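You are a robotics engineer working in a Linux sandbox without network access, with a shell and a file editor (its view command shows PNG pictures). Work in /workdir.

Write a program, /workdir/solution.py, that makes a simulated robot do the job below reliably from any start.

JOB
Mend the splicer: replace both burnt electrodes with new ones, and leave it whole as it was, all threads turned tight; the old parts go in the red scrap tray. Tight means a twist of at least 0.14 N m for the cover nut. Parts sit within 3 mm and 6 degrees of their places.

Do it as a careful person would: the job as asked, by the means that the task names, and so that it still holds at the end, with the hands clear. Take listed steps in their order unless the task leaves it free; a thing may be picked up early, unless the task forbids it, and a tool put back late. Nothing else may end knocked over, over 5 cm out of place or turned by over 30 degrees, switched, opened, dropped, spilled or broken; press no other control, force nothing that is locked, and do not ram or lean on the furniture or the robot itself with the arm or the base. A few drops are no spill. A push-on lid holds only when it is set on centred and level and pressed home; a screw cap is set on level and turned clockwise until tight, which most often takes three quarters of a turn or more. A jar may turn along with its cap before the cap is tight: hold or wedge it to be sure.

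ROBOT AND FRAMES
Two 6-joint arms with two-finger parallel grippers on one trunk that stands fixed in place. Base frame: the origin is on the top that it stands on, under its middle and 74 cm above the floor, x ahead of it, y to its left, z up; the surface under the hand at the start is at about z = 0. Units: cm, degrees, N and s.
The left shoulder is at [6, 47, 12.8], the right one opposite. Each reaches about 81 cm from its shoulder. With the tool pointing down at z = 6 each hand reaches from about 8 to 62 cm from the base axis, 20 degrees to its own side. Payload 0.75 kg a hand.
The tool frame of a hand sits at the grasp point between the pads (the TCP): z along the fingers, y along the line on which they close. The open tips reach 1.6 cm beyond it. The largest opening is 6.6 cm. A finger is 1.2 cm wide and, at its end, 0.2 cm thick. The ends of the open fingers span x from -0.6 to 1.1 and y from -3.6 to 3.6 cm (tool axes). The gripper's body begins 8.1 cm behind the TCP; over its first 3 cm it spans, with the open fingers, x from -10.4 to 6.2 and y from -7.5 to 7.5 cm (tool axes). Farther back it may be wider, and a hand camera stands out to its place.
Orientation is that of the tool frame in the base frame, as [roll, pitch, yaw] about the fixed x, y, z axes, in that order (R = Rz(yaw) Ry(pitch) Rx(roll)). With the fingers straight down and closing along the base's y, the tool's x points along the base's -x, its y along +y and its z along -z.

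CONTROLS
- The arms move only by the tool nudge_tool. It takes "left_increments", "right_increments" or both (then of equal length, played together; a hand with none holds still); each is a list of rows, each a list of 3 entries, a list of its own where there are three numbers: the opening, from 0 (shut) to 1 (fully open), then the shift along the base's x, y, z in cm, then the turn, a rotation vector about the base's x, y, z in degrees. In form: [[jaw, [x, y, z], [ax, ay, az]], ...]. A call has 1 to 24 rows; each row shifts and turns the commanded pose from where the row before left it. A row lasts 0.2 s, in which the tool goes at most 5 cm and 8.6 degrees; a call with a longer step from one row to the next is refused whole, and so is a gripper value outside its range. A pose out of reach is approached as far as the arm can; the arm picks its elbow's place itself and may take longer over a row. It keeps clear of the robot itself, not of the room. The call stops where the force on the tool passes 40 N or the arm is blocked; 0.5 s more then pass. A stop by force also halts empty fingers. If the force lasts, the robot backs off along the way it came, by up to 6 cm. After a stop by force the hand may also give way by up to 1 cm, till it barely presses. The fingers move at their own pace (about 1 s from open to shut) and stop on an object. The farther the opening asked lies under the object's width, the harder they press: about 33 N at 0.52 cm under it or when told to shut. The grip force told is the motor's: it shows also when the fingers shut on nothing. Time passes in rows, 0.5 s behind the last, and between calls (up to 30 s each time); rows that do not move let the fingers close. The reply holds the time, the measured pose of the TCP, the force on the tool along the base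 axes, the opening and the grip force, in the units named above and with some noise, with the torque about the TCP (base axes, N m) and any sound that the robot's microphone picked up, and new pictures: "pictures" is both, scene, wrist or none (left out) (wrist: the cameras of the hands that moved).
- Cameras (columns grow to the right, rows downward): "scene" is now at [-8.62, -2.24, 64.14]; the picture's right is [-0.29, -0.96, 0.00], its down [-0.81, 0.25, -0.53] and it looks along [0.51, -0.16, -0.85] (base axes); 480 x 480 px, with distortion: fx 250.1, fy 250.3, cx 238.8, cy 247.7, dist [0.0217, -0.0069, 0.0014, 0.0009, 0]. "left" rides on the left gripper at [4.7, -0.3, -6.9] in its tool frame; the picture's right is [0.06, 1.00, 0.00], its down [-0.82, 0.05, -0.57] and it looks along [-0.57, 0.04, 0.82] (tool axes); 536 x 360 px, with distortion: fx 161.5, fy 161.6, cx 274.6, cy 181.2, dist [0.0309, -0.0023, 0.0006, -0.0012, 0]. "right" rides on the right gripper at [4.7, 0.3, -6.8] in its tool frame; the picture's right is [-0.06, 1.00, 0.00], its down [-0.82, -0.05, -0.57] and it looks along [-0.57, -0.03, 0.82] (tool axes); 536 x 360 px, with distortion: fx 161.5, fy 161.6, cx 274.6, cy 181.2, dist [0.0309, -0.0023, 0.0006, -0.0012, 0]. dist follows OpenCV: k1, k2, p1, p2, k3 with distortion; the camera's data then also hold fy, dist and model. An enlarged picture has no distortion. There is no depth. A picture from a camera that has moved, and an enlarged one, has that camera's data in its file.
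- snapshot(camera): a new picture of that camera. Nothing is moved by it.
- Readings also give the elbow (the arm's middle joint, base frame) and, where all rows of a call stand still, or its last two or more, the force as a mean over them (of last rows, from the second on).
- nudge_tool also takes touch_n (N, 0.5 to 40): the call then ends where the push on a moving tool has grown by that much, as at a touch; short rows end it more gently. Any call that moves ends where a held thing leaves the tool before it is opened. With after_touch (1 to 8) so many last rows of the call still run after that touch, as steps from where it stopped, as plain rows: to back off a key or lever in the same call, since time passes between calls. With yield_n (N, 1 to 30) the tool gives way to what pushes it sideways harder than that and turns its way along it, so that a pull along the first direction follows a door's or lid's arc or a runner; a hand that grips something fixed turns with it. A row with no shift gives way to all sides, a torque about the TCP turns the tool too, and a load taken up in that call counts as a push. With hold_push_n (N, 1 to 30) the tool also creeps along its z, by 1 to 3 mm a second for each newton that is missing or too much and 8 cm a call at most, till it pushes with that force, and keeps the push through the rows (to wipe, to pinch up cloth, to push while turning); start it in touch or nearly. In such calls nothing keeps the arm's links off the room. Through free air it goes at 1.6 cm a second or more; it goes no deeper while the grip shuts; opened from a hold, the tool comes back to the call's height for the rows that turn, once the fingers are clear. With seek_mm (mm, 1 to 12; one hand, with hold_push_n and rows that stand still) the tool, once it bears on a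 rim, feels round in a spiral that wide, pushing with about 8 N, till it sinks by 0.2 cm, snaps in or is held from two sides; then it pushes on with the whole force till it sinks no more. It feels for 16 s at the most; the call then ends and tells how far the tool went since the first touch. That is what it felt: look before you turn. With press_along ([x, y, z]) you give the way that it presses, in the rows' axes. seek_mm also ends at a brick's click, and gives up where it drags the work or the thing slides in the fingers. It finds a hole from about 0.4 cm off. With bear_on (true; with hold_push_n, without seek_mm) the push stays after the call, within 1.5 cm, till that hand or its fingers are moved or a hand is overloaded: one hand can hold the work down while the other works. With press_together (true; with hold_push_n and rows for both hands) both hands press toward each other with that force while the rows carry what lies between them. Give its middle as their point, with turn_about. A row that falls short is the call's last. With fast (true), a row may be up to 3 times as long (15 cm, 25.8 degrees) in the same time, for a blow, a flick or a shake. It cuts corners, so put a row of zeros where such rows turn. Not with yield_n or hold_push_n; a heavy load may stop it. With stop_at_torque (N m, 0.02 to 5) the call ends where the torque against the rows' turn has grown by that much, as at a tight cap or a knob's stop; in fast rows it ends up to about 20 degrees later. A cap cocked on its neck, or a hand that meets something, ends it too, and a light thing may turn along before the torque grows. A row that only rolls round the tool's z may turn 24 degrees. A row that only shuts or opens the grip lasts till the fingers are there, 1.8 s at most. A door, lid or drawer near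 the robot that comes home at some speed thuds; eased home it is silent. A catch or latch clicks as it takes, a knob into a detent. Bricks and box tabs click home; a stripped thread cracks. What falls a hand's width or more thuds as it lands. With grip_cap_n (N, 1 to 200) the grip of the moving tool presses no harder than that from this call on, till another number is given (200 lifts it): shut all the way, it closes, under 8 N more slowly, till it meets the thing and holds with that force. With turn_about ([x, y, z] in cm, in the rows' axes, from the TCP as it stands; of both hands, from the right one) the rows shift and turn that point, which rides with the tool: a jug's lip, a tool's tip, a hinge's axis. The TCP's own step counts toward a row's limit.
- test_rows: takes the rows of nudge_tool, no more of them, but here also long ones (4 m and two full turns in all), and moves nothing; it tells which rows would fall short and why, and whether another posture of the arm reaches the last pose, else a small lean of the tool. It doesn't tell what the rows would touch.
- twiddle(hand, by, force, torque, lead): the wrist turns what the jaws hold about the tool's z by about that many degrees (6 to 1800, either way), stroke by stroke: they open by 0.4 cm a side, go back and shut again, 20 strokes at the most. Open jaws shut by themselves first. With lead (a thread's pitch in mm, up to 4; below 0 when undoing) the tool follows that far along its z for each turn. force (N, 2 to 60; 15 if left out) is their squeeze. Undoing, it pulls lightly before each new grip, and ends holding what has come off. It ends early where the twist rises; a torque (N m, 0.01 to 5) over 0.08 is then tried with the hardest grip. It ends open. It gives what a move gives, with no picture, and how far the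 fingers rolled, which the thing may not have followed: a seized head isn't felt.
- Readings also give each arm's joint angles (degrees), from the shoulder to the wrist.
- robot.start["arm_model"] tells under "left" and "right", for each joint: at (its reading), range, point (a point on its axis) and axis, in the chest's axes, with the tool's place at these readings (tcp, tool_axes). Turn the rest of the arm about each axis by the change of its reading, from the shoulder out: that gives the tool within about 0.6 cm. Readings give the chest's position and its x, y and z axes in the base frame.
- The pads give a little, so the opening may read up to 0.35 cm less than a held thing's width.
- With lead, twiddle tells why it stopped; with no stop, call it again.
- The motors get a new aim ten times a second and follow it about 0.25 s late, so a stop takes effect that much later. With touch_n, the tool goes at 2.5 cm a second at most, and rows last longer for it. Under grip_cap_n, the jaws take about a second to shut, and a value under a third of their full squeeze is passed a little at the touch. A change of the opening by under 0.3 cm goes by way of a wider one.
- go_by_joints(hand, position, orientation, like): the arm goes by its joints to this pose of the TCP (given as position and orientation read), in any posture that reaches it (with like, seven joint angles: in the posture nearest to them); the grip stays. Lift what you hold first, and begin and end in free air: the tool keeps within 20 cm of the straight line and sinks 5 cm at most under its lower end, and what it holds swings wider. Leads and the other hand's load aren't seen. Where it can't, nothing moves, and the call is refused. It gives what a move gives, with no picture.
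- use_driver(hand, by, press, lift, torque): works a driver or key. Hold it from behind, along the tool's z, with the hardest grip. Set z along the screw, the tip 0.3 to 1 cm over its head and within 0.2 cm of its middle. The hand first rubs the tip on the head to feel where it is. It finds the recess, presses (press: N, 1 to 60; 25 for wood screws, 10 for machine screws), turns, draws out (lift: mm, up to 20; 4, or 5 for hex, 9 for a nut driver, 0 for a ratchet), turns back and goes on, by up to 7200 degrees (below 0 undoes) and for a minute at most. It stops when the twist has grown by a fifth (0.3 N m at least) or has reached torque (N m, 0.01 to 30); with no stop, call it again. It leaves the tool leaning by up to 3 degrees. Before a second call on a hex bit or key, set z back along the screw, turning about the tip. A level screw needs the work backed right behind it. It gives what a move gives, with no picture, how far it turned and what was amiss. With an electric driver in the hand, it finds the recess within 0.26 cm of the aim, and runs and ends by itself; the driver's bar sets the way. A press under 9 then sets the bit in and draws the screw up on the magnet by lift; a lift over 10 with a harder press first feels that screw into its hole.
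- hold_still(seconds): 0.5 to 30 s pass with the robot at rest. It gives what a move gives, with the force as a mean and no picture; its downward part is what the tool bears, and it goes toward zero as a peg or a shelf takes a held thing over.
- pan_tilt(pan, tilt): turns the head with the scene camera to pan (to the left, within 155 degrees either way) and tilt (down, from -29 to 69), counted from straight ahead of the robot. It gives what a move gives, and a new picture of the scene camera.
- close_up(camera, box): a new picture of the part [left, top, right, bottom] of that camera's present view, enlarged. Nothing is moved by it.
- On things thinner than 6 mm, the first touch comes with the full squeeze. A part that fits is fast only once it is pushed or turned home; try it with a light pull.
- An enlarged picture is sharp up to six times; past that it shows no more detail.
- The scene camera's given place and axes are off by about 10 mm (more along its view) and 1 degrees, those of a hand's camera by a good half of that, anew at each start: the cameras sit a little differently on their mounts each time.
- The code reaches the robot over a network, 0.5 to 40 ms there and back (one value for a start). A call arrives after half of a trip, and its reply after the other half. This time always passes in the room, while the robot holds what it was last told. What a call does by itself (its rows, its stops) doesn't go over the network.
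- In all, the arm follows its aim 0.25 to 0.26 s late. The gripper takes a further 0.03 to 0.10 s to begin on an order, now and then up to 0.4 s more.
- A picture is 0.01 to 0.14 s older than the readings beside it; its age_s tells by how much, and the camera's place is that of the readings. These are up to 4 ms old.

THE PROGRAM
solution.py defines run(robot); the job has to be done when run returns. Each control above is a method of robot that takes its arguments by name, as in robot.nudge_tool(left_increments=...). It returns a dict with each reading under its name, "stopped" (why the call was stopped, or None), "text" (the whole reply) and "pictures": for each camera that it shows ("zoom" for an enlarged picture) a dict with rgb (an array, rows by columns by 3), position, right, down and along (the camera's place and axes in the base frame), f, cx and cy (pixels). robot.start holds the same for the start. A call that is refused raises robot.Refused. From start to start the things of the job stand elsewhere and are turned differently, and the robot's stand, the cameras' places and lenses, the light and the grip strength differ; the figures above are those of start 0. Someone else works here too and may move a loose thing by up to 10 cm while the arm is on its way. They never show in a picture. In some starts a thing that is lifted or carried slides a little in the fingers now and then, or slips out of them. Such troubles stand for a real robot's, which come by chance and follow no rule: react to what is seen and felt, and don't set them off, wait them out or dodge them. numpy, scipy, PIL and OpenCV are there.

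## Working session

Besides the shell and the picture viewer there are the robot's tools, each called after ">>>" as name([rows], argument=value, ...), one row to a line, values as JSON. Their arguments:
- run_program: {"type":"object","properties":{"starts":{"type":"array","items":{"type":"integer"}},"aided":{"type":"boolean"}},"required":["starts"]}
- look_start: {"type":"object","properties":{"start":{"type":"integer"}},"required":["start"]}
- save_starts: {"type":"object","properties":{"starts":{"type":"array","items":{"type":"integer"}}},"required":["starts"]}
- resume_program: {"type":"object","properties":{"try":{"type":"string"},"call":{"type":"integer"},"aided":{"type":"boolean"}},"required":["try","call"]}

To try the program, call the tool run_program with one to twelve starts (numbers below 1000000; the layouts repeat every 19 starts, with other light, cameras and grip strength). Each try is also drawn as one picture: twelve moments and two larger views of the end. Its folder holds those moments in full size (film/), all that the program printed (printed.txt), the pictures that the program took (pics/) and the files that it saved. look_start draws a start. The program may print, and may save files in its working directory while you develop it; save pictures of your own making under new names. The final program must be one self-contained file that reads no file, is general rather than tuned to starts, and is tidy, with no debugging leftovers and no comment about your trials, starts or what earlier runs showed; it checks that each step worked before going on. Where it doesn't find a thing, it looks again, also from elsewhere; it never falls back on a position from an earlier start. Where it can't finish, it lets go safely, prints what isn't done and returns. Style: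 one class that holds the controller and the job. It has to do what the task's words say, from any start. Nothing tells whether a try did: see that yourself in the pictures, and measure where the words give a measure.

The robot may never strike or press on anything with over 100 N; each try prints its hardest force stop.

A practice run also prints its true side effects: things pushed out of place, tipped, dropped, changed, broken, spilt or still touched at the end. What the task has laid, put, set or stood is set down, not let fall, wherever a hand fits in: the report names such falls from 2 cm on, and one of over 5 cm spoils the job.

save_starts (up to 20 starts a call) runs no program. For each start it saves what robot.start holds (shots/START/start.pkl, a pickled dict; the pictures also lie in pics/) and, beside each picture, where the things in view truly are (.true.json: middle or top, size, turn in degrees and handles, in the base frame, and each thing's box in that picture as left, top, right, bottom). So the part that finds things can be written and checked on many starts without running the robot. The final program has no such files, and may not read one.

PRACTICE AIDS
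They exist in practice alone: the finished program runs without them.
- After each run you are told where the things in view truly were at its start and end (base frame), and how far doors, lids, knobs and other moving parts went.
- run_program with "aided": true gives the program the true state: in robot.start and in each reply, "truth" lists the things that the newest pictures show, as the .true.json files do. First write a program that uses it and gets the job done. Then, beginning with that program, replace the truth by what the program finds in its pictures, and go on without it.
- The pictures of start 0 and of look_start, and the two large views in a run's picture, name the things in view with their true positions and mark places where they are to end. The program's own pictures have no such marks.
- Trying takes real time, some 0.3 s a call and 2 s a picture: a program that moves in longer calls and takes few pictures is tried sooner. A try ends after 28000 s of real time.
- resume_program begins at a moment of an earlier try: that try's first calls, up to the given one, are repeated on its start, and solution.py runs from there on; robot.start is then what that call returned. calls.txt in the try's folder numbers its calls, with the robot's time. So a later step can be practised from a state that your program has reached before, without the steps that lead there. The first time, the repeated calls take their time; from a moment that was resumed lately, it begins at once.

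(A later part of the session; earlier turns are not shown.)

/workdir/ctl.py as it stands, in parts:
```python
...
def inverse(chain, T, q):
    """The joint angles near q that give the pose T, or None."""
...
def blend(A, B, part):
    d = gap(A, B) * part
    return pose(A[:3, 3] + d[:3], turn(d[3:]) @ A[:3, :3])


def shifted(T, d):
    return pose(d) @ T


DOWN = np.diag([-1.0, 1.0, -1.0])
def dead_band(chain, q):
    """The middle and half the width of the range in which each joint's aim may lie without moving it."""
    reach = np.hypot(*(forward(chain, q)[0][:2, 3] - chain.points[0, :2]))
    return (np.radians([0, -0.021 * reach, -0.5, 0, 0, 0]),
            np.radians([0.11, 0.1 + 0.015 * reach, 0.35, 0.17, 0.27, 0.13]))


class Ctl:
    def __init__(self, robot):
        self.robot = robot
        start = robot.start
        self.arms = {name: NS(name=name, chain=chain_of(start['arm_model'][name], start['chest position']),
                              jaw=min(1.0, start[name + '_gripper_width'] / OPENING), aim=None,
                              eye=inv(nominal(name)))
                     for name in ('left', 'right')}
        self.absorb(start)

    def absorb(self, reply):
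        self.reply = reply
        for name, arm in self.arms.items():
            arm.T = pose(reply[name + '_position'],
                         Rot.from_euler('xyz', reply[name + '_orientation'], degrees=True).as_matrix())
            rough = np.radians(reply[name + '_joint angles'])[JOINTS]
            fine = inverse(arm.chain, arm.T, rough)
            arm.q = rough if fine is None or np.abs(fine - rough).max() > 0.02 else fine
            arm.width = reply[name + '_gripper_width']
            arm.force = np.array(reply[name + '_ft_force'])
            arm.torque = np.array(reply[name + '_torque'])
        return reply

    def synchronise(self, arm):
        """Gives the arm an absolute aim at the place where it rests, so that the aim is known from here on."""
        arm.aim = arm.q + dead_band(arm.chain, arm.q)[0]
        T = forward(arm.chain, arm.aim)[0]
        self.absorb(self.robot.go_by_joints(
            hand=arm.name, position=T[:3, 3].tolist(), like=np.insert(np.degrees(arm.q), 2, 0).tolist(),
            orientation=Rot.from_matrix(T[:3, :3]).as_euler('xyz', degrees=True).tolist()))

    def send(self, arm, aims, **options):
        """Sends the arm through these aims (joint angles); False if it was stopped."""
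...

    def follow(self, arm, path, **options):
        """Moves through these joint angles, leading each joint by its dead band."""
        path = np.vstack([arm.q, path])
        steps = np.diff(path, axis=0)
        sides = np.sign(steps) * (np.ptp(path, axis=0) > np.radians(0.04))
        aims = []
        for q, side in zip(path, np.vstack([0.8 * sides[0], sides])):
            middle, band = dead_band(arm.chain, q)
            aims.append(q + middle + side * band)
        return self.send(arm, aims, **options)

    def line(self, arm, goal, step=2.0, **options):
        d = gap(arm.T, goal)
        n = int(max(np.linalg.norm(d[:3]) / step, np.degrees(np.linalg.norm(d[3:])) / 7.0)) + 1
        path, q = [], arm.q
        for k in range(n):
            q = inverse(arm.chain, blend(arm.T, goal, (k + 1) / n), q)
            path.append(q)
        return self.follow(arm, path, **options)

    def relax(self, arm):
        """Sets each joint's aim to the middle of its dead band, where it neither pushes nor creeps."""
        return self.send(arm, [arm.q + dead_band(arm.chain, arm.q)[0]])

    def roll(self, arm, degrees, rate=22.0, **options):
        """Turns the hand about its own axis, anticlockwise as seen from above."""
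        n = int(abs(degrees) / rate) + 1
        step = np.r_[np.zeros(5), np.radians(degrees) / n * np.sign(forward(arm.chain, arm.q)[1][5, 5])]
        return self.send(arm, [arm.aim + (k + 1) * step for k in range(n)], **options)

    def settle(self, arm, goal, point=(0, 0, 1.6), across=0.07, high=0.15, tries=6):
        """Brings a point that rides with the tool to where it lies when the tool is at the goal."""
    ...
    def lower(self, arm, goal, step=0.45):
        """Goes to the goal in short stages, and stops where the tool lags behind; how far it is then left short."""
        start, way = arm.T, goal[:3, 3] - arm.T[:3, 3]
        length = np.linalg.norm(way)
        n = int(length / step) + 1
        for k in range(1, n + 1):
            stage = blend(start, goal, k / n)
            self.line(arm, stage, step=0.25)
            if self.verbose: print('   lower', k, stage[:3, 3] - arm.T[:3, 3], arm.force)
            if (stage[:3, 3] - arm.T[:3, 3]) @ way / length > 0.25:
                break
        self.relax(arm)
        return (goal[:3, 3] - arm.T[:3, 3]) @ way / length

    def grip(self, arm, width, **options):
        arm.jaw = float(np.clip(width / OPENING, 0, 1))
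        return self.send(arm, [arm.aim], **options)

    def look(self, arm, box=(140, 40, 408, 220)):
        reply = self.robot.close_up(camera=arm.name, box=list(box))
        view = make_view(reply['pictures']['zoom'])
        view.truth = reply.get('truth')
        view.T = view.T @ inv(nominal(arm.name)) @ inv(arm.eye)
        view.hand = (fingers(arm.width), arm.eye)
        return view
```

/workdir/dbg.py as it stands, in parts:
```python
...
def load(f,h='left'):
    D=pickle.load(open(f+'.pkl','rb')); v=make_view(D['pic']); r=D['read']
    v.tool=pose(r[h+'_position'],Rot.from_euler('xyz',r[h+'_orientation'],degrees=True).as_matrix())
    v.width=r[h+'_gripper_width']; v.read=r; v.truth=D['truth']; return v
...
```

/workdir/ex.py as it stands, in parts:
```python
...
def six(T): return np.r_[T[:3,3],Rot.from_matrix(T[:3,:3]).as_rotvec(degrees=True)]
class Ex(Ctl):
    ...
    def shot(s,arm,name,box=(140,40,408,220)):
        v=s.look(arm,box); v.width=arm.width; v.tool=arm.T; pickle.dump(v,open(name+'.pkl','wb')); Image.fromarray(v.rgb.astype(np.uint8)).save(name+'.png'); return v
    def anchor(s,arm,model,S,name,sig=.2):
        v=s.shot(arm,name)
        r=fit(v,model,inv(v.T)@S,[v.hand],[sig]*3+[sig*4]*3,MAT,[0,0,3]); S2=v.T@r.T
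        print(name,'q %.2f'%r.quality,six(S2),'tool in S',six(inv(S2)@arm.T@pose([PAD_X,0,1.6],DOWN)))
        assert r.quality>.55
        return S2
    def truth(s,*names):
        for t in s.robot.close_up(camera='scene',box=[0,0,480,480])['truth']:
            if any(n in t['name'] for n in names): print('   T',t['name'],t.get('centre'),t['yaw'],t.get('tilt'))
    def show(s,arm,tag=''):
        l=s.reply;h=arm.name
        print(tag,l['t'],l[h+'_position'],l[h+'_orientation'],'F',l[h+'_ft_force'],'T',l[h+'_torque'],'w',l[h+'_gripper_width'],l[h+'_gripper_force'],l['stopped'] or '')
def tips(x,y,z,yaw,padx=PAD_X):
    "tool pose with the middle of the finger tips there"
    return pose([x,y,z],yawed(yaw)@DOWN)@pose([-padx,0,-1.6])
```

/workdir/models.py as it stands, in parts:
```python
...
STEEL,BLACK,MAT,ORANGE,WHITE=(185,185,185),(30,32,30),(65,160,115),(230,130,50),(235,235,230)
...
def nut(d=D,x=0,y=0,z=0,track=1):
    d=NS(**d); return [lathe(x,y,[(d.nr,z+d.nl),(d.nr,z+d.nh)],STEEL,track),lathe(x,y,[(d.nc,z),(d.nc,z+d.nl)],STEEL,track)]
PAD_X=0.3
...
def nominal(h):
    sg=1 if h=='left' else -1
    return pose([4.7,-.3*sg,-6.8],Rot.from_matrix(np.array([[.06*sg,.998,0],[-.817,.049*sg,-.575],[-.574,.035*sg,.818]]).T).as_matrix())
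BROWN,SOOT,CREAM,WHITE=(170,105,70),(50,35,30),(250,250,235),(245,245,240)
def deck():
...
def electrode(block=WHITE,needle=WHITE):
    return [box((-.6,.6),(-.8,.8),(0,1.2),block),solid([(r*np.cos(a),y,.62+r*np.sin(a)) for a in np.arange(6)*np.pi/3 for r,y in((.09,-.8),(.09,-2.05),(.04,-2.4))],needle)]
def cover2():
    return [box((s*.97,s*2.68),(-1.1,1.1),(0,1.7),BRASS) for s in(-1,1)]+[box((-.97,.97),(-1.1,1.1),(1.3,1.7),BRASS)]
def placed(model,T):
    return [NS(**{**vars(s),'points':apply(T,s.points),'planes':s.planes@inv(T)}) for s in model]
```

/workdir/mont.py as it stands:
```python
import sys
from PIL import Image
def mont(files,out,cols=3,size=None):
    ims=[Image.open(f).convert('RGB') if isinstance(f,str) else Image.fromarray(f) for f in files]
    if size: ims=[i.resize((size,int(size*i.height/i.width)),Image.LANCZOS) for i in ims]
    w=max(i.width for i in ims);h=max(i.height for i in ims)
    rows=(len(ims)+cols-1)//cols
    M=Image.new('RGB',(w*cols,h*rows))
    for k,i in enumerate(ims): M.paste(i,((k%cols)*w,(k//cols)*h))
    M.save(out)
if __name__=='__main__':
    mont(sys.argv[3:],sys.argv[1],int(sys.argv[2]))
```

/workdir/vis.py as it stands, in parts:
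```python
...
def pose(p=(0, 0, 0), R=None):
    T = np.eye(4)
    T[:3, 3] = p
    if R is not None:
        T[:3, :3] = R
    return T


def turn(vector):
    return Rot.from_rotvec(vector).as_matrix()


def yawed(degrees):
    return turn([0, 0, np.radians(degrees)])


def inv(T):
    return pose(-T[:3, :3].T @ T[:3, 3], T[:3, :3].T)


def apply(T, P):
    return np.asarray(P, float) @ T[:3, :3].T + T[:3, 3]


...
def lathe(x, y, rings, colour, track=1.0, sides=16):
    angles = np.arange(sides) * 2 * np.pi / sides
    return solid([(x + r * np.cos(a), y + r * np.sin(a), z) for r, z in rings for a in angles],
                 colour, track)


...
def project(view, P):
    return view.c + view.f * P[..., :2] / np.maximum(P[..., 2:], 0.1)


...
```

View /tmp/m.png

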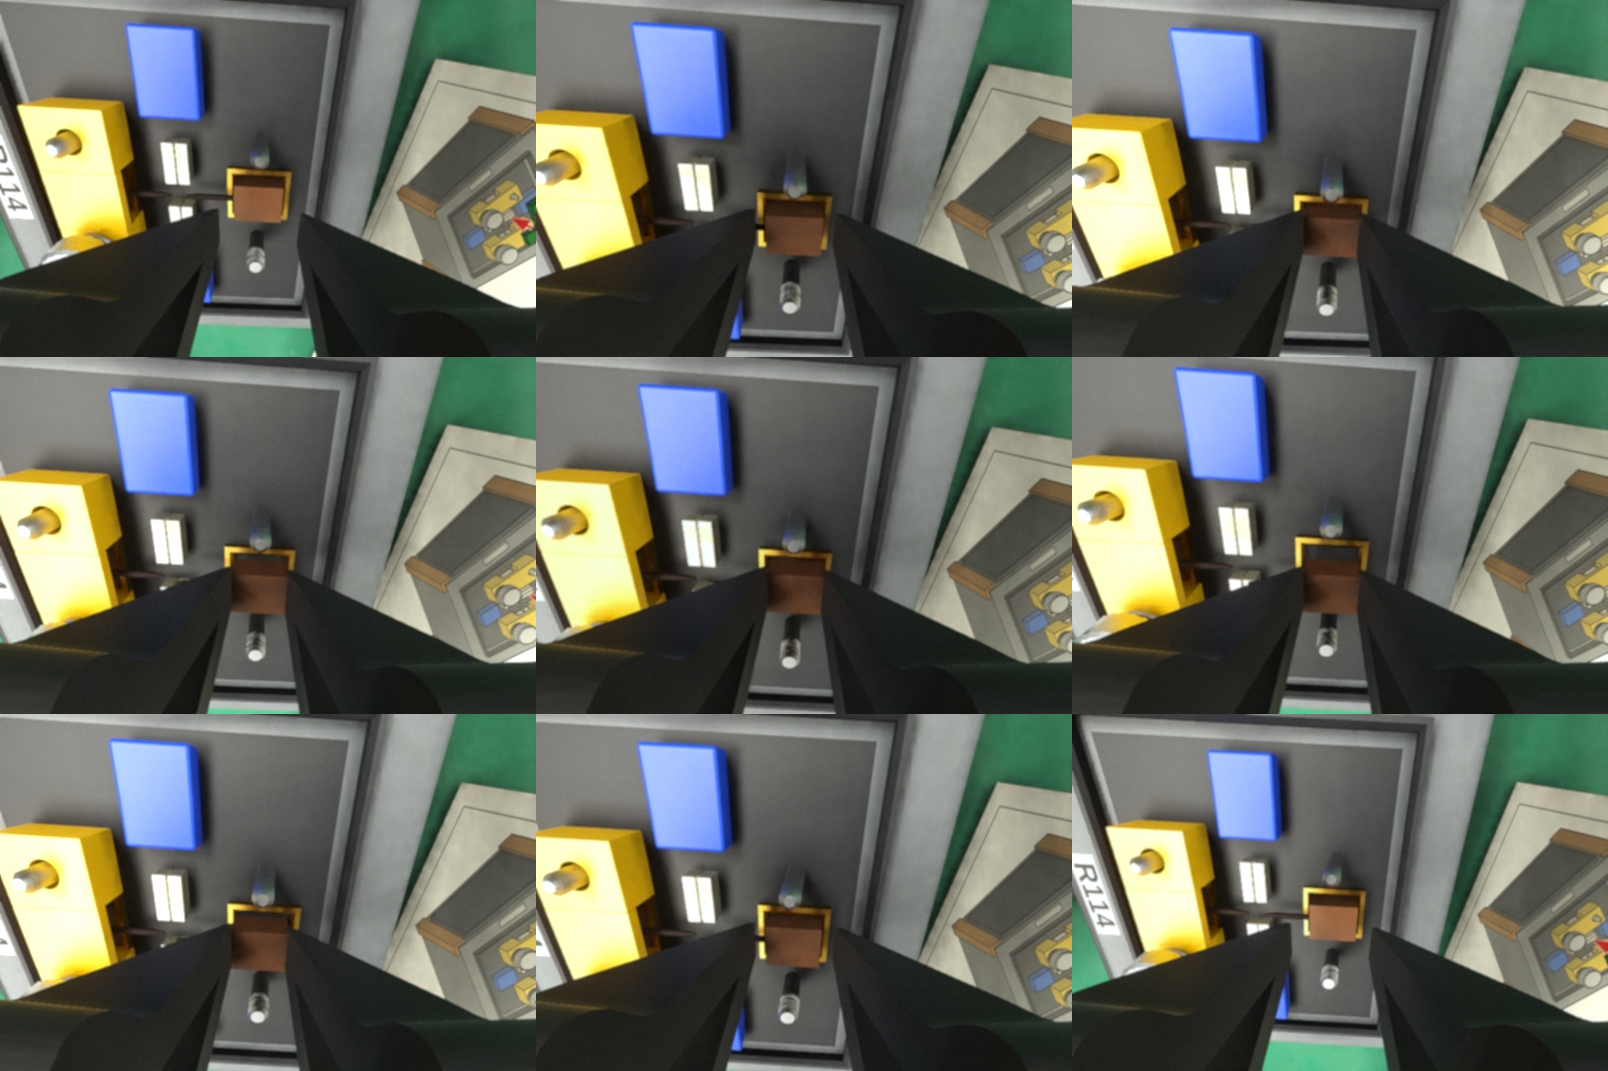

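```bash
cd /workdir; python3 - <<'E'
s=open('ctl.py').read()
s=s.replace("eye=inv(nominal(name)))","eye=inv(nominal(name)), lean=np.zeros(3), trim=np.zeros((3, 6)))")
s=s.replace("""            arm.T = pose(reply[name + '_position'],
                         Rot.from_euler('xyz', reply[name + '_orientation'], degrees=True).as_matrix())
""","""            arm.read = pose(reply[name + '_position'],
                            Rot.from_euler('xyz', reply[name + '_orientation'], degrees=True).as_matrix())
            arm.T = leaned(arm, arm.read)
""")
s=s.replace("fine = inverse(arm.chain, arm.T, rough)","fine = inverse(arm.chain, arm.read, rough)")
s=s.replace("class Ctl:",'''def bearing(arm, p):
    """The turn about the vertical that leads from the base's x to the direction in which the arm reaches p."""
    x, y = p[:2] - arm.chain.points[0, :2]
    return turn([0, 0, np.arctan2(y, x)])


def leaned(arm, T, sign=1):
    """The tool's true pose from the one that is read (sign 1), or the other way (sign -1)."""
    return pose(T[:3, 3], turn(sign * bearing(arm, T[:3, 3]) @ arm.lean) @ T[:3, :3])


class Ctl:''')
s=s.replace("def follow(self, arm, path, **options):","def follow(self, arm, path, free=True, **options):")
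s=s.replace("""            aims.append(q + middle + side * band)
        return self.send(arm, aims, **options)
""","""            aims.append(q + middle + side * band + np.abs(side) * arm.trim[np.sign(side).astype(int), range(6)])
        done = self.send(arm, aims, **options)
        miss = path[-1] - arm.q
        if done and free and np.abs(miss).max() < np.radians(1):
            arm.trim[sides[-1].astype(int), range(6)] += 0.3 * miss
            arm.trim = np.clip(arm.trim, -0.008, 0.008)
        return done
""")
s=s.replace("q = inverse(arm.chain, blend(arm.T, goal, (k + 1) / n), q)","q = inverse(arm.chain, leaned(arm, blend(arm.T, goal, (k + 1) / n), -1), q)")
s=s.replace("self.line(arm, stage, step=0.25)","self.line(arm, stage, step=0.25, free=False)")
s=s.replace("view.T = view.T @ inv(nominal(arm.name)) @ inv(arm.eye)","view.T = leaned(arm, view.T @ inv(nominal(arm.name))) @ inv(arm.eye)")
s+='''
    def level(self, arm, view, T):
        """Corrects the arm's lean by a thing that stands level, seen at T in the camera's frame; its pose."""
        up = (view.T @ T)[:3, 2]
        change = np.cross(up, [0, 0, 1])
        arm.lean += bearing(arm, arm.T[:3, 3]).T @ change
        view.T = pose(arm.T[:3, 3], turn(change)) @ pose(-arm.T[:3, 3]) @ view.T
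        arm.T = leaned(arm, arm.read)
        return view.T @ T
'''
open('ctl.py','w').write(s)
s=open('ex.py').read()
s=s.replace("S2=v.T@r.T\n","S2=s.level(arm,v,r.T)\n")
s+='''
def both(c,a,name,base,S,model,P,sig,pivot=(0,0,.8)):
    v=c.shot(a,name);iv=inv(v.T)
    r=fit(v,base,iv@S,[v.hand,(model,iv@P)],[.15]*3+[.6]*3,MAT,[0,0,3])
    p=fit(v,model,iv@P,[v.hand,(base,r.T)],sig,MAT,pivot);S=c.level(a,v,r.T);P=v.T@p.T
    print(name,'q %.2f %.2f'%(r.quality,p.quality),'S',six(S)[[0,1,2,5]],'part in S',six(inv(S)@P),'w',a.width)
    return S,P
def table(c,a,name,model,P,sig,pivot=(0,0,.8)):
    v=c.shot(a,name);p=fit(v,model,inv(v.T)@P,[v.hand],sig,MAT,pivot);P=v.T@p.T
    print(name,'q %.2f'%p.quality,six(P),'in hand',six(inv(a.T@pose([PAD_X,0,1.6],DOWN))@P),'w',a.width);return P
'''
open('ex.py','w').write(s)
E
cat > solution.py <<'E'
import sys,time; sys.path.insert(0,'/workdir')
from ex import *
def run(robot):
    c=Ex(robot);a=c.arms['left'];c.synchronise(a);c.verbose=False
    S=pose([19.88,3.17,10.07],turn(np.radians([1.7,0,-82.18])));d=D
    seat=pose([0,2.7,0]);C=cover2()
    base=deck()+placed(C,pose([0,-2.7,0]))+nut(d,1.8,-2.7,1.7)+placed(electrode(BROWN,SOOT),seat)
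    S=c.anchor(a,base,S,'z0',.3);print(np.degrees(a.lean))
    c.line(a,shifted(a.T,[0,0,4]));c.grip(a,6.6,grip_cap_n=200)
    P=pose([5.85,15.75,0],yawed(-90))
    c.line(a,P@tips(0,0,17,90),step=4);c.line(a,P@tips(0,0,6,90),step=4)
    P=table(c,a,'a0',C,P,[.5,.5,.4,2,2,3]);P=pose(P[:3,3],yawed(six(P)[5]))
    c.line(a,P@tips(0,0,2.3,90));P=table(c,a,'a1',C,P,[.2,.2,.2,2,2,2]);P=pose(P[:3,3],yawed(six(P)[5]))
    c.line(a,P@tips(0,0,.8,90),step=.5);c.settle(a,P@tips(0,0,.8,90),across=.12);c.relax(a);c.grip(a,0)
    H=inv(a.T)@P;c.line(a,shifted(a.T,[0,0,2]));H=inv(a.T)@table(c,a,'a2',C,a.T@H,[.2,.2,.2,2,2,2])
    c.line(a,shifted(a.T,[0,0,14]),step=4)
    c.line(a,S@seat@pose([0,0,3.6])@inv(H),step=4)
    for k,(dx,dy) in enumerate(((0,0),(.15,0),(0,.15),(0,-.25),(0,0))):
        c.line(a,S@seat@pose([dx,dy,3.1])@inv(H),step=.7)
        S,P=both(c,a,'b%d'%k,base,S,C,a.T@H,[.1,.1,.1,1,1,1]);H=inv(a.T)@P
        G=S@seat@pose([dx,dy,2.9])@inv(H);c.settle(a,G,H[:3,3],across=.06)
        print('before',six(inv(S)@a.T@H));c.verbose=True
        sh=c.lower(a,shifted(G,[0,0,-3.0]),step=.45);c.verbose=False
        print('off',dx,dy,'short',sh,'by reading',six(inv(S)@a.T@H))
        S,P=both(c,a,'c%d'%k,base,S,C,a.T@H,[.1,.1,.1,1,1,1]);H=inv(a.T)@P
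        if k<4: c.line(a,shifted(a.T,[0,0,3.1-(inv(S)@P)[2,3]]),step=.4)
    c.grip(a,6.6);c.line(a,shifted(a.T,[0,0,3]),step=.7);both(c,a,'d1',base,S,C,S@seat,[.1,.1,.1,2,2,2]);c.truth('cover','body');print(np.degrees(a.trim),np.degrees(a.lean))
E
```

```text
(no output)
```

>>> resume_program(try="018_start0", call=290, aided=true)

```text
start 0: the program ran to its end; ended at 511 s after 93 calls; force stops 0; side effects: none; picture: runs/019_start0/film.png
truly, at the start (base frame, cm): splicer body middle [18.7, 2.2, 6.3], turned -89.0 degrees; new electrode middle [11.6, -15.7, 0.6], turned -150.0 degrees; new electrode middle [24.8, -9.0, 0.6], turned -50.0 degrees; wind hood middle [18.8, 2.2, 12.9], turned -89.0 degrees; red scrap tray top [19.5, -27.0, 0.4], turned -90.0 degrees; leaflet middle [39.8, -12.6, 13.3], turned -91.0 degrees; red scrap tray middle [19.5, -27.0, 1.3], turned -90.0 degrees; electrode holder middle [6.0, -23.5, 0.5], turned -90.0 degrees
truly, at the end (base frame, cm): splicer body middle [19.3, 2.9, 6.3], turned -83.0 degrees; new electrode middle [11.6, -15.7, 0.6], turned -150.0 degrees; electrode cover middle [16.7, 2.6, 10.9], turned -83.0 degrees; new electrode middle [24.8, -9.0, 0.6], turned -50.0 degrees; electrode cover middle [22.0, 3.2, 10.9], turned -83.0 degrees; mirror bridge middle [29.4, 26.5, 0.5], turned -90.0 degrees; cover nut middle [16.9, 0.8, 12.6], turned -83.0 degrees; cover nut middle [6.9, 23.8, 0.9], turned 98.0 degrees; wind hood middle [18.4, 24.4, 2.9], turned -90.0 degrees; burnt electrode middle [17.5, 2.7, 10.6], turned -83.0 degrees; burnt electrode middle [21.2, 3.1, 10.6], turned 97.0 degrees; red scrap tray top [19.5, -27.0, 0.4], turned -90.0 degrees; leaflet middle [39.8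, -12.6, 13.3], turned -91.0 degrees; red scrap tray middle [19.5, -27.0, 1.3], turned -90.0 degrees; electrode holder middle [6.0, -23.5, 0.5], turned -90.0 degrees
er 6 [-0.   -0.1  -0.14] [ 2.5 -5.8  2.7]
   lower 7 [-0.02 -0.07 -0.38] [ 1.  -1.2 12.7]
off 0.15 0 short 0.39013414308305394 by reading [-0.05  2.7   0.29 -0.05  0.6  -0.13]
c1 q 0.83 0.97 S [ 19.78   3.05  10.15 -82.27] part in S [-0.05  2.71  0.29 -0.27  0.47  0.04] w 5.22
b2 q 0.92 0.94 S [ 19.79   3.09  10.15 -82.14] part in S [-0.08  2.75  3.15 -0.02  0.39 -0.05] w 5.22
before [ 0.01  2.89  2.91 -0.01 -0.11 -0.05]
   lower 1 [-0.03  0.05 -0.09] [ 0.8 -1.3  4.1]
   lower 2 [ 0.1   0.06 -0.08] [ 0.5 -0.7  4.3]
   lower 3 [ 0.09  0.05 -0.15] [ 0.6 -1.2  2.7]
   lower 4 [ 0.09  0.03 -0.03] [ 0.3 -1.5  3.4]
   lower 5 [ 0.09  0.03 -0.13] [ 0.  -1.1  3.6]
   lower 6 [ 0.09  0.06 -0.04] [-1.8  2.6  2.5]
   lower 7 [ 0.1   0.08 -0.41] [ 1.1 -3.9 13.3]
off 0 0.15 short 0.41653006425384703 by reading [ 0.07  2.75  0.32 -0.01 -0.21 -0.25]
c2 q 0.81 0.95 S [ 19.75   3.05  10.14 -82.26] part in S [ 0.06  2.76  0.3  -0.13 -0.59 -0.09] w 5.22
b3 q 0.89 0.94 S [ 19.8    3.08  10.12 -82.13] part in S [-0.04  2.31  3.23 -0.11  0.22 -0.27] w 5.22
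before [-0.02  2.41  2.79  0.09  0.02 -0.06]
   lower 1 [-0.    0.02 -0.17] [ 1.3 -5.  10. ]
   lower 2 [-0.01  0.04 -0.58] [ 1.4 -3.7 14.5]
off 0 -0.25 short 2.6570631155691387 by reading [ 0.04  2.43  2.56  0.18 -0.58  0.04]
c3 q 0.88 0.94 S [ 19.79   3.07  10.13 -82.19] part in S [ 0.05  2.43  2.57  0.27 -0.74  0.11] w 5.22
b4 q 0.93 0.94 S [ 19.77   3.07  10.15 -82.16] part in S [-0.17  2.7   3.04 -0.07  0.33  0.11] w 5.22
before [-0.05  2.72  2.89  0.13  0.12  0.11]
   lower 1 [-0.08 -0.01 -0.04] [-0.3 -1.9  3.2]
   lower 2 [ 0.04 -0.   -0.02] [ 0.8 -2.7  3.2]
   lower 3 [-0.05  0.01 -0.06] [-0.8 -0.1  4.7]
   lower 4 [ 0.05 -0.01 -0.05] [ 0.3 -1.4  3.7]
   lower 5 [0.04 0.03 0.06] [-0.6  0.3  3. ]
   lower 6 [ 0.05  0.05 -0.02] [-0.2 -1.2  4.3]
   lower 7 [ 0.05  0.01 -0.04] [ 1.3 -3.1  7.7]
off 0 0 short 0.0420235206608803 by reading [ 0.01  2.66 -0.06  0.03 -0.27  0.11]
c4 q 0.81 0.98 S [ 19.75   3.05  10.13 -82.28] part in S [ 0.02  2.67 -0.04  0.07 -0.69  0.03] w 5.22
d1 q 0.94 0.96 S [ 19.78   3.08  10.15 -82.13] part in S [-0.01  2.64 -0.03  0.32 -0.11  0.25] w 6.6
   T splicer body [19.3, 2.9, 6.3] -83.0 0
   T electrode cover [16.7, 2.6, 10.9] -83.0 0
   T electrode cover [22.0, 3.2, 10.9] -83.0 0
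   T cover nut [16.9, 0.8, 12.6] -83.0 0
   T cover nut [6.9, 23.8, 0.9] 98.0 0
[[ 0.15  0.01 -0.03 -0.01 -0.12  0.1 ]
 [ 0.07  0.23 -0.42 -0.07  0.08  0.  ]
 [-0.06  0.22 -0.33  0.01  0.12 -0.05]] [-1.48 -1.14  0.  ]
```

```bash
cd /workdir; cd runs/019_start0; head -40 printed.txt; tail -3 calls.txt; python3 ../../mont.py /tmp/m.png 3 a0.png a1.png a2.png b0.png c0.png c3.png
```

```text
z0 q 0.79 [ 19.73   3.06  10.12   0.    -0.   -82.24] tool in S [-0.21  2.81  3.07 -2.51  1.65 -0.77]
[-1.44 -0.75  0.  ]
a0 q 0.94 [  5.79  15.73   0.16   0.23  -0.3  -90.03] in hand [ -0.07   0.12  -6.18   0.46   0.03 -89.85] w 6.56
a1 q 0.97 [  5.78  15.7    0.09   0.16  -0.01 -90.23] in hand [ -0.08   0.03  -2.43   0.16   0.08 -90.24] w 6.56
a2 q 0.94 [  5.75  15.74   2.07   0.14   0.15 -90.23] in hand [ -0.08   0.03  -0.64   0.29   0.25 -89.83] w 5.22
b0 q 0.92 0.92 S [ 19.75   3.1   10.04 -82.15] part in S [-0.09  2.73  2.76 -0.15 -0.21  0.01] w 5.22
before [ 0.15  2.69  2.95  0.05 -0.12 -0.18]
   lower 1 [0.08 0.02 0.06] [ 0.2 -1.7  3.7]
   lower 2 [ 0.06  0.03 -0.11] [-0.4 -0.7  6.6]
   lower 3 [ 0.07 -0.05  0.09] [ 0.3 -2.1  2.4]
   lower 4 [ 0.08 -0.07  0.13] [ 0.2 -2.2  3.5]
   lower 5 [ 0.01  0.03 -0.24] [-1.3  3.7  2.6]
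   lower 6 [ 0.06 -0.02  0.22] [ 0.8 -2.2  3.1]
   lower 7 [ 0.04  0.01 -0.09] [ 3.4 -9.4  6.7]
off 0 0 short 0.08919044777998521 by reading [ 0.01  2.65 -0.01 -0.06 -0.11  0.22]
c0 q 0.79 0.98 S [ 19.74   3.07  10.15 -82.28] part in S [-0.03  2.66 -0.05  0.38 -0.1   0.34] w 5.22
b1 q 0.90 0.94 S [ 19.78   3.08  10.13 -82.13] part in S [-0.02  2.48  3.18 -0.55  0.2  -0.35] w 5.22
before [ 0.16  2.71  2.97 -0.06 -0.19  0.27]
   lower 1 [ 0.02 -0.03  0.13] [ 0.8 -3.1  2.9]
   lower 2 [ 0.02 -0.07 -0.05] [ 0.5 -0.4  3.7]
   lower 3 [-0.04 -0.1   0.02] [-1.2  1.7  4.6]
   lower 4 [-0.03 -0.09 -0.1 ] [0.3 1.  4.9]
   lower 5 [-0.03 -0.09 -0.11] [0.1 1.3 4.7]
   lower 6 [-0.   -0.1  -0.14] [ 2.5 -5.8  2.7]
   lower 7 [-0.02 -0.07 -0.38] [ 1.  -1.2 12.7]
off 0.15 0 short 0.39013414308305394 by reading [-0.05  2.7   0.29 -0.05  0.6  -0.13]
c1 q 0.83 0.97 S [ 19.78   3.05  10.15 -82.27] part in S [-0.05  2.71  0.29 -0.27  0.47  0.04] w 5.22
b2 q 0.92 0.94 S [ 19.79   3.09  10.15 -82.14] part in S [-0.08  2.75  3.15 -0.02  0.39 -0.05] w 5.22
before [ 0.01  2.89  2.91 -0.01 -0.11 -0.05]
   lower 1 [-0.03  0.05 -0.09] [ 0.8 -1.3  4.1]
   lower 2 [ 0.1   0.06 -0.08] [ 0.5 -0.7  4.3]
   lower 3 [ 0.09  0.05 -0.15] [ 0.6 -1.2  2.7]
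   lower 4 [ 0.09  0.03 -0.03] [ 0.3 -1.5  3.4]
   lower 5 [ 0.09  0.03 -0.13] [ 0.  -1.1  3.6]
   lower 6 [ 0.09  0.06 -0.04] [-1.8  2.6  2.5]
   lower 7 [ 0.1   0.08 -0.41] [ 1.1 -3.9 13.3]
off 0 0.15 short 0.41653006425384703 by reading [ 0.07  2.75  0.32 -0.01 -0.21 -0.25]
c2 q 0.81 0.95 S [ 19.75   3.05  10.14 -82.26] part in S [ 0.06  2.76  0.3  -0.13 -0.59 -0.09] w 5.22
b3 q 0.89 0.94 S [ 19.8    3.08  10.12 -82.13] part in S [-0.04  2.31  3.23 -0.11  0.22 -0.27] w 5.22
before [-0.02  2.41  2.79  0.09  0.02 -0.06]
381 509.8 s nudge_tool
382 509.9 s close_up
383 510.6 s close_up
```

View /tmp/m.png

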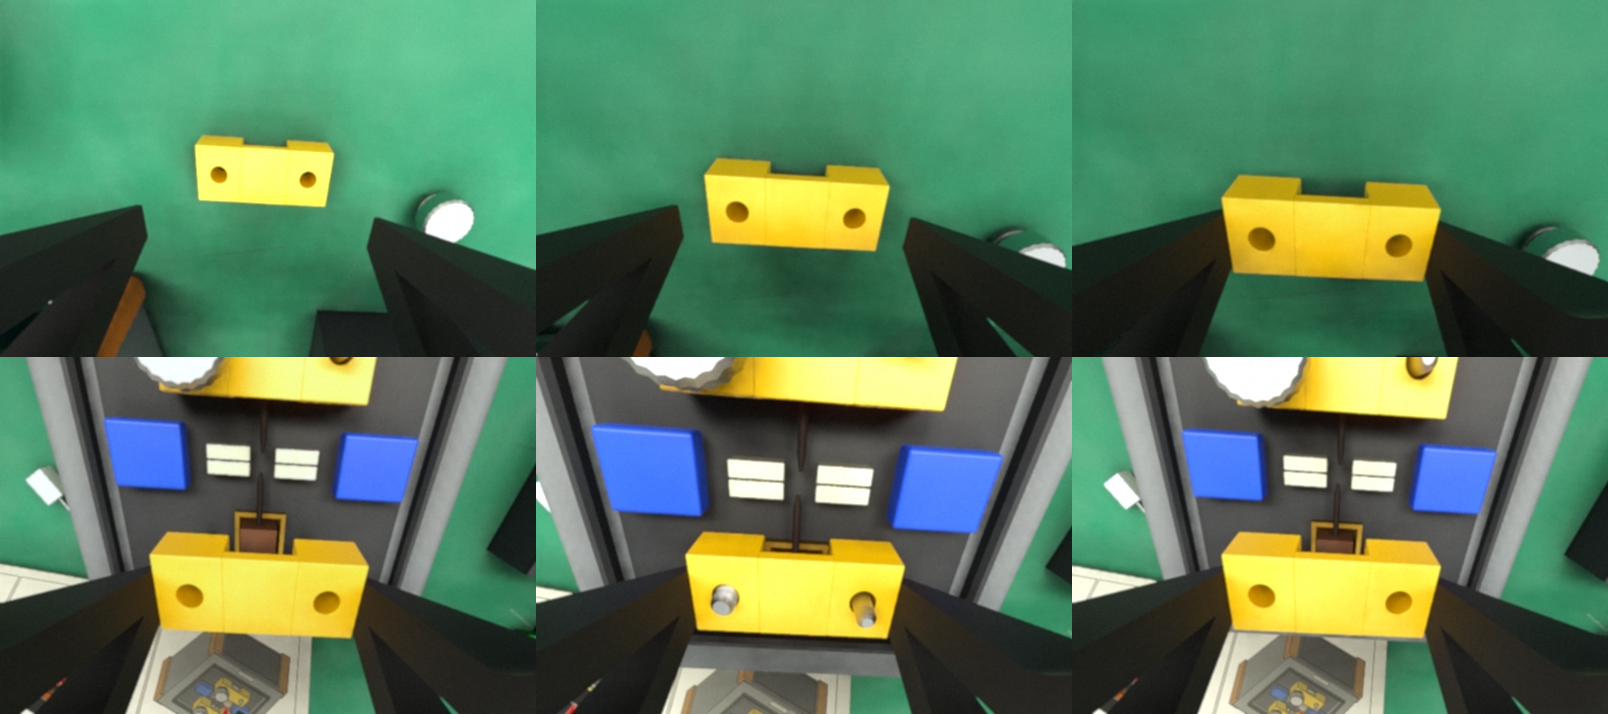

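```bash
cd /workdir; python3 - <<'E'
s=open('ctl.py').read()
s=s.replace(", trim=np.zeros((3, 6)))",")").replace("def follow(self, arm, path, free=True, **options):","def follow(self, arm, path, **options):")
a=s.index("            aims.append(q + middle + side * band +");b=s.index("    def line(")
s=s[:a]+"            aims.append(q + middle + side * band)\n        return self.send(arm, aims, **options)\n\n"+s[b:]
s=s.replace(", free=False","").replace("[0.11, 0.1 + 0.015 * reach, 0.35, 0.17, 0.27, 0.13]","[0.12, 0.1 + 0.015 * reach, 0.47, 0.18, 0.3, 0.13]")
open('ctl.py','w').write(s)
E
cat > t11.py <<'E'
from dbg import *
import mont
S=pose([19.25,2.45,10.13],turn(np.radians([1.9,.3,-88.75])));d=D
base=deck()+placed(cover2(),pose([0,-2.7,0]))+placed(cover2(),pose([0,2.7,0]))
ims=[]
for f in('009_start0/a4','009_start0/b0','009_start0/b1','014_start0/b0','014_start0/b1','014_start0/d0'):
    v=pickle.load(open('runs/%s.pkl'%f,'rb'))
    r=fit(v,base,inv(v.T)@S,[v.hand,(nut(d,1.8,2.7,1.7)+nut(d,1.8,-2.7,1.7),inv(v.T)@S)],[.2]*3+[1]*3,MAT,[0,0,3])
    for y in(2.7,-2.7):
        c=project(v,apply(r.T,[1.8,y,2.8]));k=3
        if not(40<c[0]<500 and 40<c[1]<320): continue
        im=cv2.resize(v.rgb.astype(np.uint8),None,fx=k,fy=k,interpolation=cv2.INTER_CUBIC)
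        for rr,z in((1.0,3.5),(1.1,3.35),(1.1,2.4)):
            uv=(project(v,apply(r.T,[(1.8+rr*np.cos(a),y+rr*np.sin(a),z) for a in np.arange(0,6.28,.2)]))+.5)*k-.5
            for p in uv: cv2.circle(im,tuple(int(a) for a in p),1,(255,0,255) if z==3.5 else (255,0,0),-1)
        im=np.pad(im,((200,200),(200,200),(0,0)));x,y0=(c*k).astype(int)
        ims.append(im[y0:y0+400,x:x+400])
mont.mont(ims[:8],'/tmp/m.png',4)
E
python3 t11.py
```

```text
(no output)
```

View /tmp/m.png

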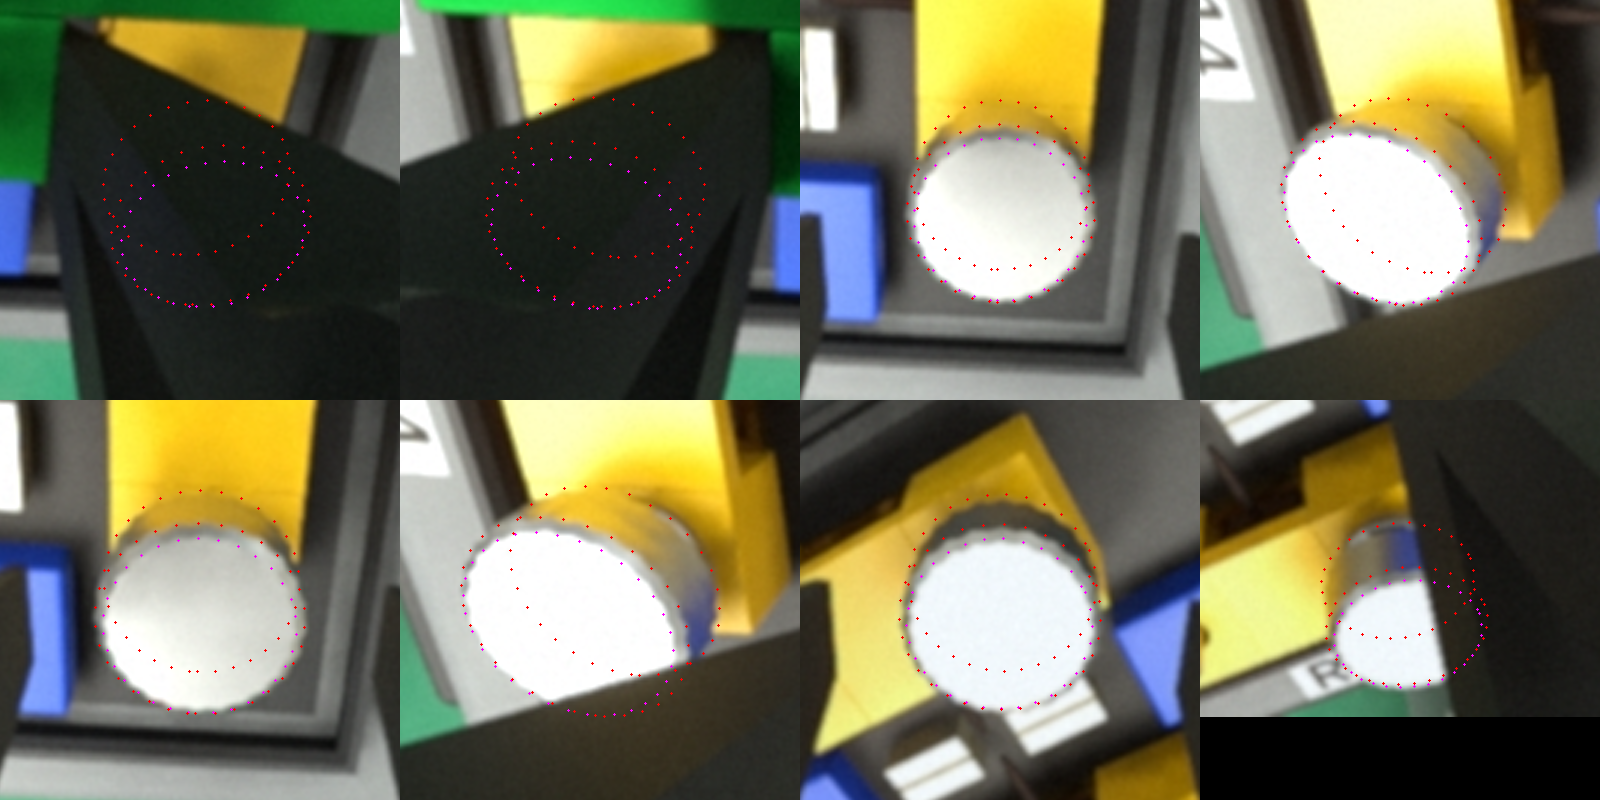

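```bash
cd /workdir; cat >> models.py <<'E'
def nut2(track=1):
    return [lathe(0,0,[(.98,1.77),(.98,1.8)],(225,225,225),track),lathe(0,0,[(1.08,.8),(1.08,1.55),(.97,1.77)],(100,100,100),0),lathe(0,0,[(.75,0),(.75,.8)],(100,100,100),0,8)]
E
cat > solution.py <<'E'
import sys,time; sys.path.insert(0,'/workdir')
from ex import *
def run(robot):
    c=Ex(robot);a=c.arms['left'];c.synchronise(a);c.verbose=False;a.lean=np.radians([-1.48,-1.14,0]);c.absorb(c.reply)
    S=pose([19.78,3.08,10.15],yawed(-82.13));d=D
    seat=pose([0,2.7,0]);C=cover2();N=nut2();stud=pose([1.8,2.7,1.7])
    base=deck()+placed(C,pose([0,-2.7,0]))+placed(N,pose([1.8,-2.7,1.7]))+placed(C,seat)
    c.line(a,shifted(a.T,[0,0,4]));c.grip(a,3.4)
    P=pose([7.3,23.9,0.1],yawed(-82.13));Y=180
    c.line(a,P@tips(0,0,17,Y,0),step=4);c.line(a,P@tips(0,0,6,Y,0),step=4)
    P=table(c,a,'a0',N,P,[.5,.5,.3,.3,.3,.3],(0,0,1.8))
    c.line(a,P@tips(0,0,2.5,Y,0));P=table(c,a,'a1',N,P,[.2,.2,.2,.3,.3,.3],(0,0,1.8))
    c.line(a,P@tips(0,0,.9,Y,0),step=.5);c.settle(a,P@tips(0,0,.9,Y,0));c.relax(a);c.grip(a,0,grip_cap_n=12)
    H=inv(a.T)@P;c.line(a,shifted(a.T,[0,0,2]));H=inv(a.T)@table(c,a,'a2',N,a.T@H,[.15,.15,.15,.3,.3,.3],(0,0,1.8))
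    c.line(a,shifted(a.T,[0,0,14]),step=4)
    c.line(a,S@stud@pose([0,0,2])@inv(H),step=4)
    c.line(a,S@stud@pose([0,0,1])@inv(H),step=.5)
    S,P=both(c,a,'b0',base,S,N,a.T@H,[.1,.1,.1,.3,.3,.3],(0,0,1.8));H=inv(a.T)@P
    G=S@stud@pose([0,0,.9])@inv(H);c.settle(a,G,H[:3,3],across=.06)
    print('before',six(inv(S)@a.T@H));c.verbose=True
    sh=c.lower(a,shifted(G,[0,0,-.9]),step=.31);c.verbose=False
    print('short',sh,'by reading',six(inv(S)@a.T@H),np.degrees(a.q[5]));c.truth('nut')
    S,P=both(c,a,'b1',base,S,N,a.T@H,[.1,.1,.1,.3,.3,.3],(0,0,1.8))
    for k in range(9):
        c.follow(a,[a.q+np.radians([0,.15,0,0,0,0])]);c.show(a,'push')
        done=c.roll(a,-150-np.degrees(a.q[5]),rate=6.5,stop_at_torque=.16);c.show(a,'turn');c.truth('nut')
        if not done: break
        c.relax(a);c.grip(a,3.2);c.roll(a,300);c.grip(a,0)
    print(c.reply['text'])
    for k in range(6):
        c.roll(a,-2);c.show(a,'tight');print(np.degrees(a.aim-a.q)[5],np.degrees(a.q[5]));c.truth('nut')
E
```

```text
(no output)
```

>>> resume_program(try="019_start0", call=381, aided=true)

```text
start 0: the program ran to its end; ended at 630 s after 75 calls; force stops 0; side effects: splicer head leaflet is still touched; picture: runs/020_start0/film.png
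truly, at the start (base frame, cm): splicer body middle [18.7, 2.2, 6.3], turned -89.0 degrees; new electrode middle [11.6, -15.7, 0.6], turned -150.0 degrees; new electrode middle [24.8, -9.0, 0.6], turned -50.0 degrees; wind hood middle [18.8, 2.2, 12.9], turned -89.0 degrees; red scrap tray top [19.5, -27.0, 0.4], turned -90.0 degrees; leaflet middle [39.8, -12.6, 13.3], turned -91.0 degrees; red scrap tray middle [19.5, -27.0, 1.3], turned -90.0 degrees; electrode holder middle [6.0, -23.5, 0.5], turned -90.0 degrees
truly, at the end (base frame, cm): splicer body middle [19.4, 3.0, 6.3], turned -82.0 degrees; new electrode middle [11.6, -15.7, 0.6], turned -150.0 degrees; electrode cover middle [16.8, 2.6, 10.9], turned -82.0 degrees; new electrode middle [24.8, -9.0, 0.6], turned -50.0 degrees; electrode cover middle [22.1, 3.4, 10.9], turned -81.0 degrees; cover nut middle [17.1, 0.8, 12.6], turned -82.0 degrees; cover nut middle [6.9, 23.8, 0.9], turned 98.0 degrees; wind hood middle [18.4, 24.4, 2.9], turned -90.0 degrees; burnt electrode middle [17.6, 2.8, 10.6], turned -82.0 degrees; burnt electrode middle [21.3, 3.3, 10.6], turned 98.0 degrees; red scrap tray top [19.5, -27.0, 0.4], turned -90.0 degrees; leaflet middle [40.1, -12.7, 13.3], turned -92.0 degrees; red scrap tray middle [19.5, -27.0, 1.3], turned -90.0 degrees; electrode holder middle [6.0, -23.5, 0.5], turned -90.0 degrees
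81, -3.95, 7.52] [171.4, -0.1, -149.7] F [0.0, -0.6, 1.4] T [0.19, 0.06, -0.03] w 0.0 26.1 stopped in row 10 (left hand): the torque grew by the amount asked; the commanded pose is now the measured one
   T cover nut [17.1, 0.8, 12.6] -82.0 0
   T cover nut [6.9, 23.8, 0.9] 98.0 0
t: 625.8
left_position: [28.81, -3.95, 7.52]
left_orientation: [171.4, -0.1, -149.7]
left_ft_force: [0.0, -0.6, 1.4]
left_torque: [0.19, 0.06, -0.03]
left_gripper_width: 0.0
left_gripper_force: 26.1
left_joint angles: [65.5, 62.7, 0.0, 15.7, 1.1, 110.1, 96.1]
left_elbow: [18.2, 20.2, 21.3]
right_position: [27.21, -38.59, 32.94]
right_orientation: [179.9, -0.3, -179.8]
right_ft_force: [1.0, -0.1, -0.3]
right_torque: [0.02, 0.01, 0.01]
right_gripper_width: 6.6
right_gripper_force: 0.1
right_joint angles: [21.4, -21.4, 0.0, 91.9, 0.2, 109.8, 21.2]
right_elbow: [1.0, -48.99, 42.9]
left joints allow a turn about the tool's z of: [270.0, -70.0]
chest position: [0.0, 0.01, 12.8]
chest axes: [[1.0, 0.0, 0.0], [0.0, 1.0, 0.0], [0.0, 0.0, 1.0]]
head pan, tilt: [-16.9, 57.8]
stopped in row 10 (left hand): the torque grew by the amount asked; the commanded pose is now the measured one
tight 626.5 [28.79, -3.87, 7.12] [171.0, -0.2, -151.0] F [1.4, -5.0, 1.7] T [0.22, 0.05, 0.01] w 0.0 25.7 
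-0.6597012097508238 94.74455967125404
   T cover nut [17.1, 0.8, 12.6] -82.0 0
   T cover nut [6.9, 23.8, 0.9] 98.0 0
tight 627.3 [28.41, -4.07, 6.73] [170.8, -0.6, -152.5] F [3.5, -11.7, 1.9] T [0.28, -0.27, 0.13] w 0.0 26.2 
-1.542261988492912 93.62712044999613
   T cover nut [17.1, 0.8, 12.6] -82.0 0
   T cover nut [6.9, 23.8, 0.9] 98.0 0
tight 628.1 [28.65, -3.99, 7.42] [171.2, -1.1, -155.2] F [-4.2, 6.6, 1.1] T [-0.12, -0.13, -0.01] w 0.0 25.7 
-0.6151415384967974 90.7
   T cover nut [17.1, 0.8, 12.6] -82.0 0
   T cover nut [6.9, 23.8, 0.9] 98.0 0
tight 628.8 [28.65, -3.96, 7.5] [171.2, -1.3, -156.5] F [-3.9, 7.5, 1.1] T [-0.27, -0.28, 0.11] w 0.0 25.8 
-1.3151415384968048 89.4
   T cover nut [17.1, 0.8, 12.6] -82.0 0
   T cover nut [6.9, 23.8, 0.9] 98.0 0
tight 629.6 [28.66, -3.97, 7.49] [171.3, -1.5, -157.9] F [-1.2, 0.3, 3.5] T [0.04, -0.26, 0.15] w 0.0 25.9 
-1.8475950364718594 87.93245349797506
   T cover nut [17.1, 0.8, 12.6] -82.0 0
   T cover nut [6.9, 23.8, 0.9] 98.0 0
tight 630.3 [28.54, -4.17, 7.23] [171.9, -1.7, -159.5] F [4.4, -13.3, 5.9] T [0.25, -0.33, 0.27] w 0.0 26.1 
-2.3669943629484527 86.45185282445165
   T cover nut [17.1, 0.8, 12.6] -82.0 0
   T cover nut [6.9, 23.8, 0.9] 98.0 0
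```

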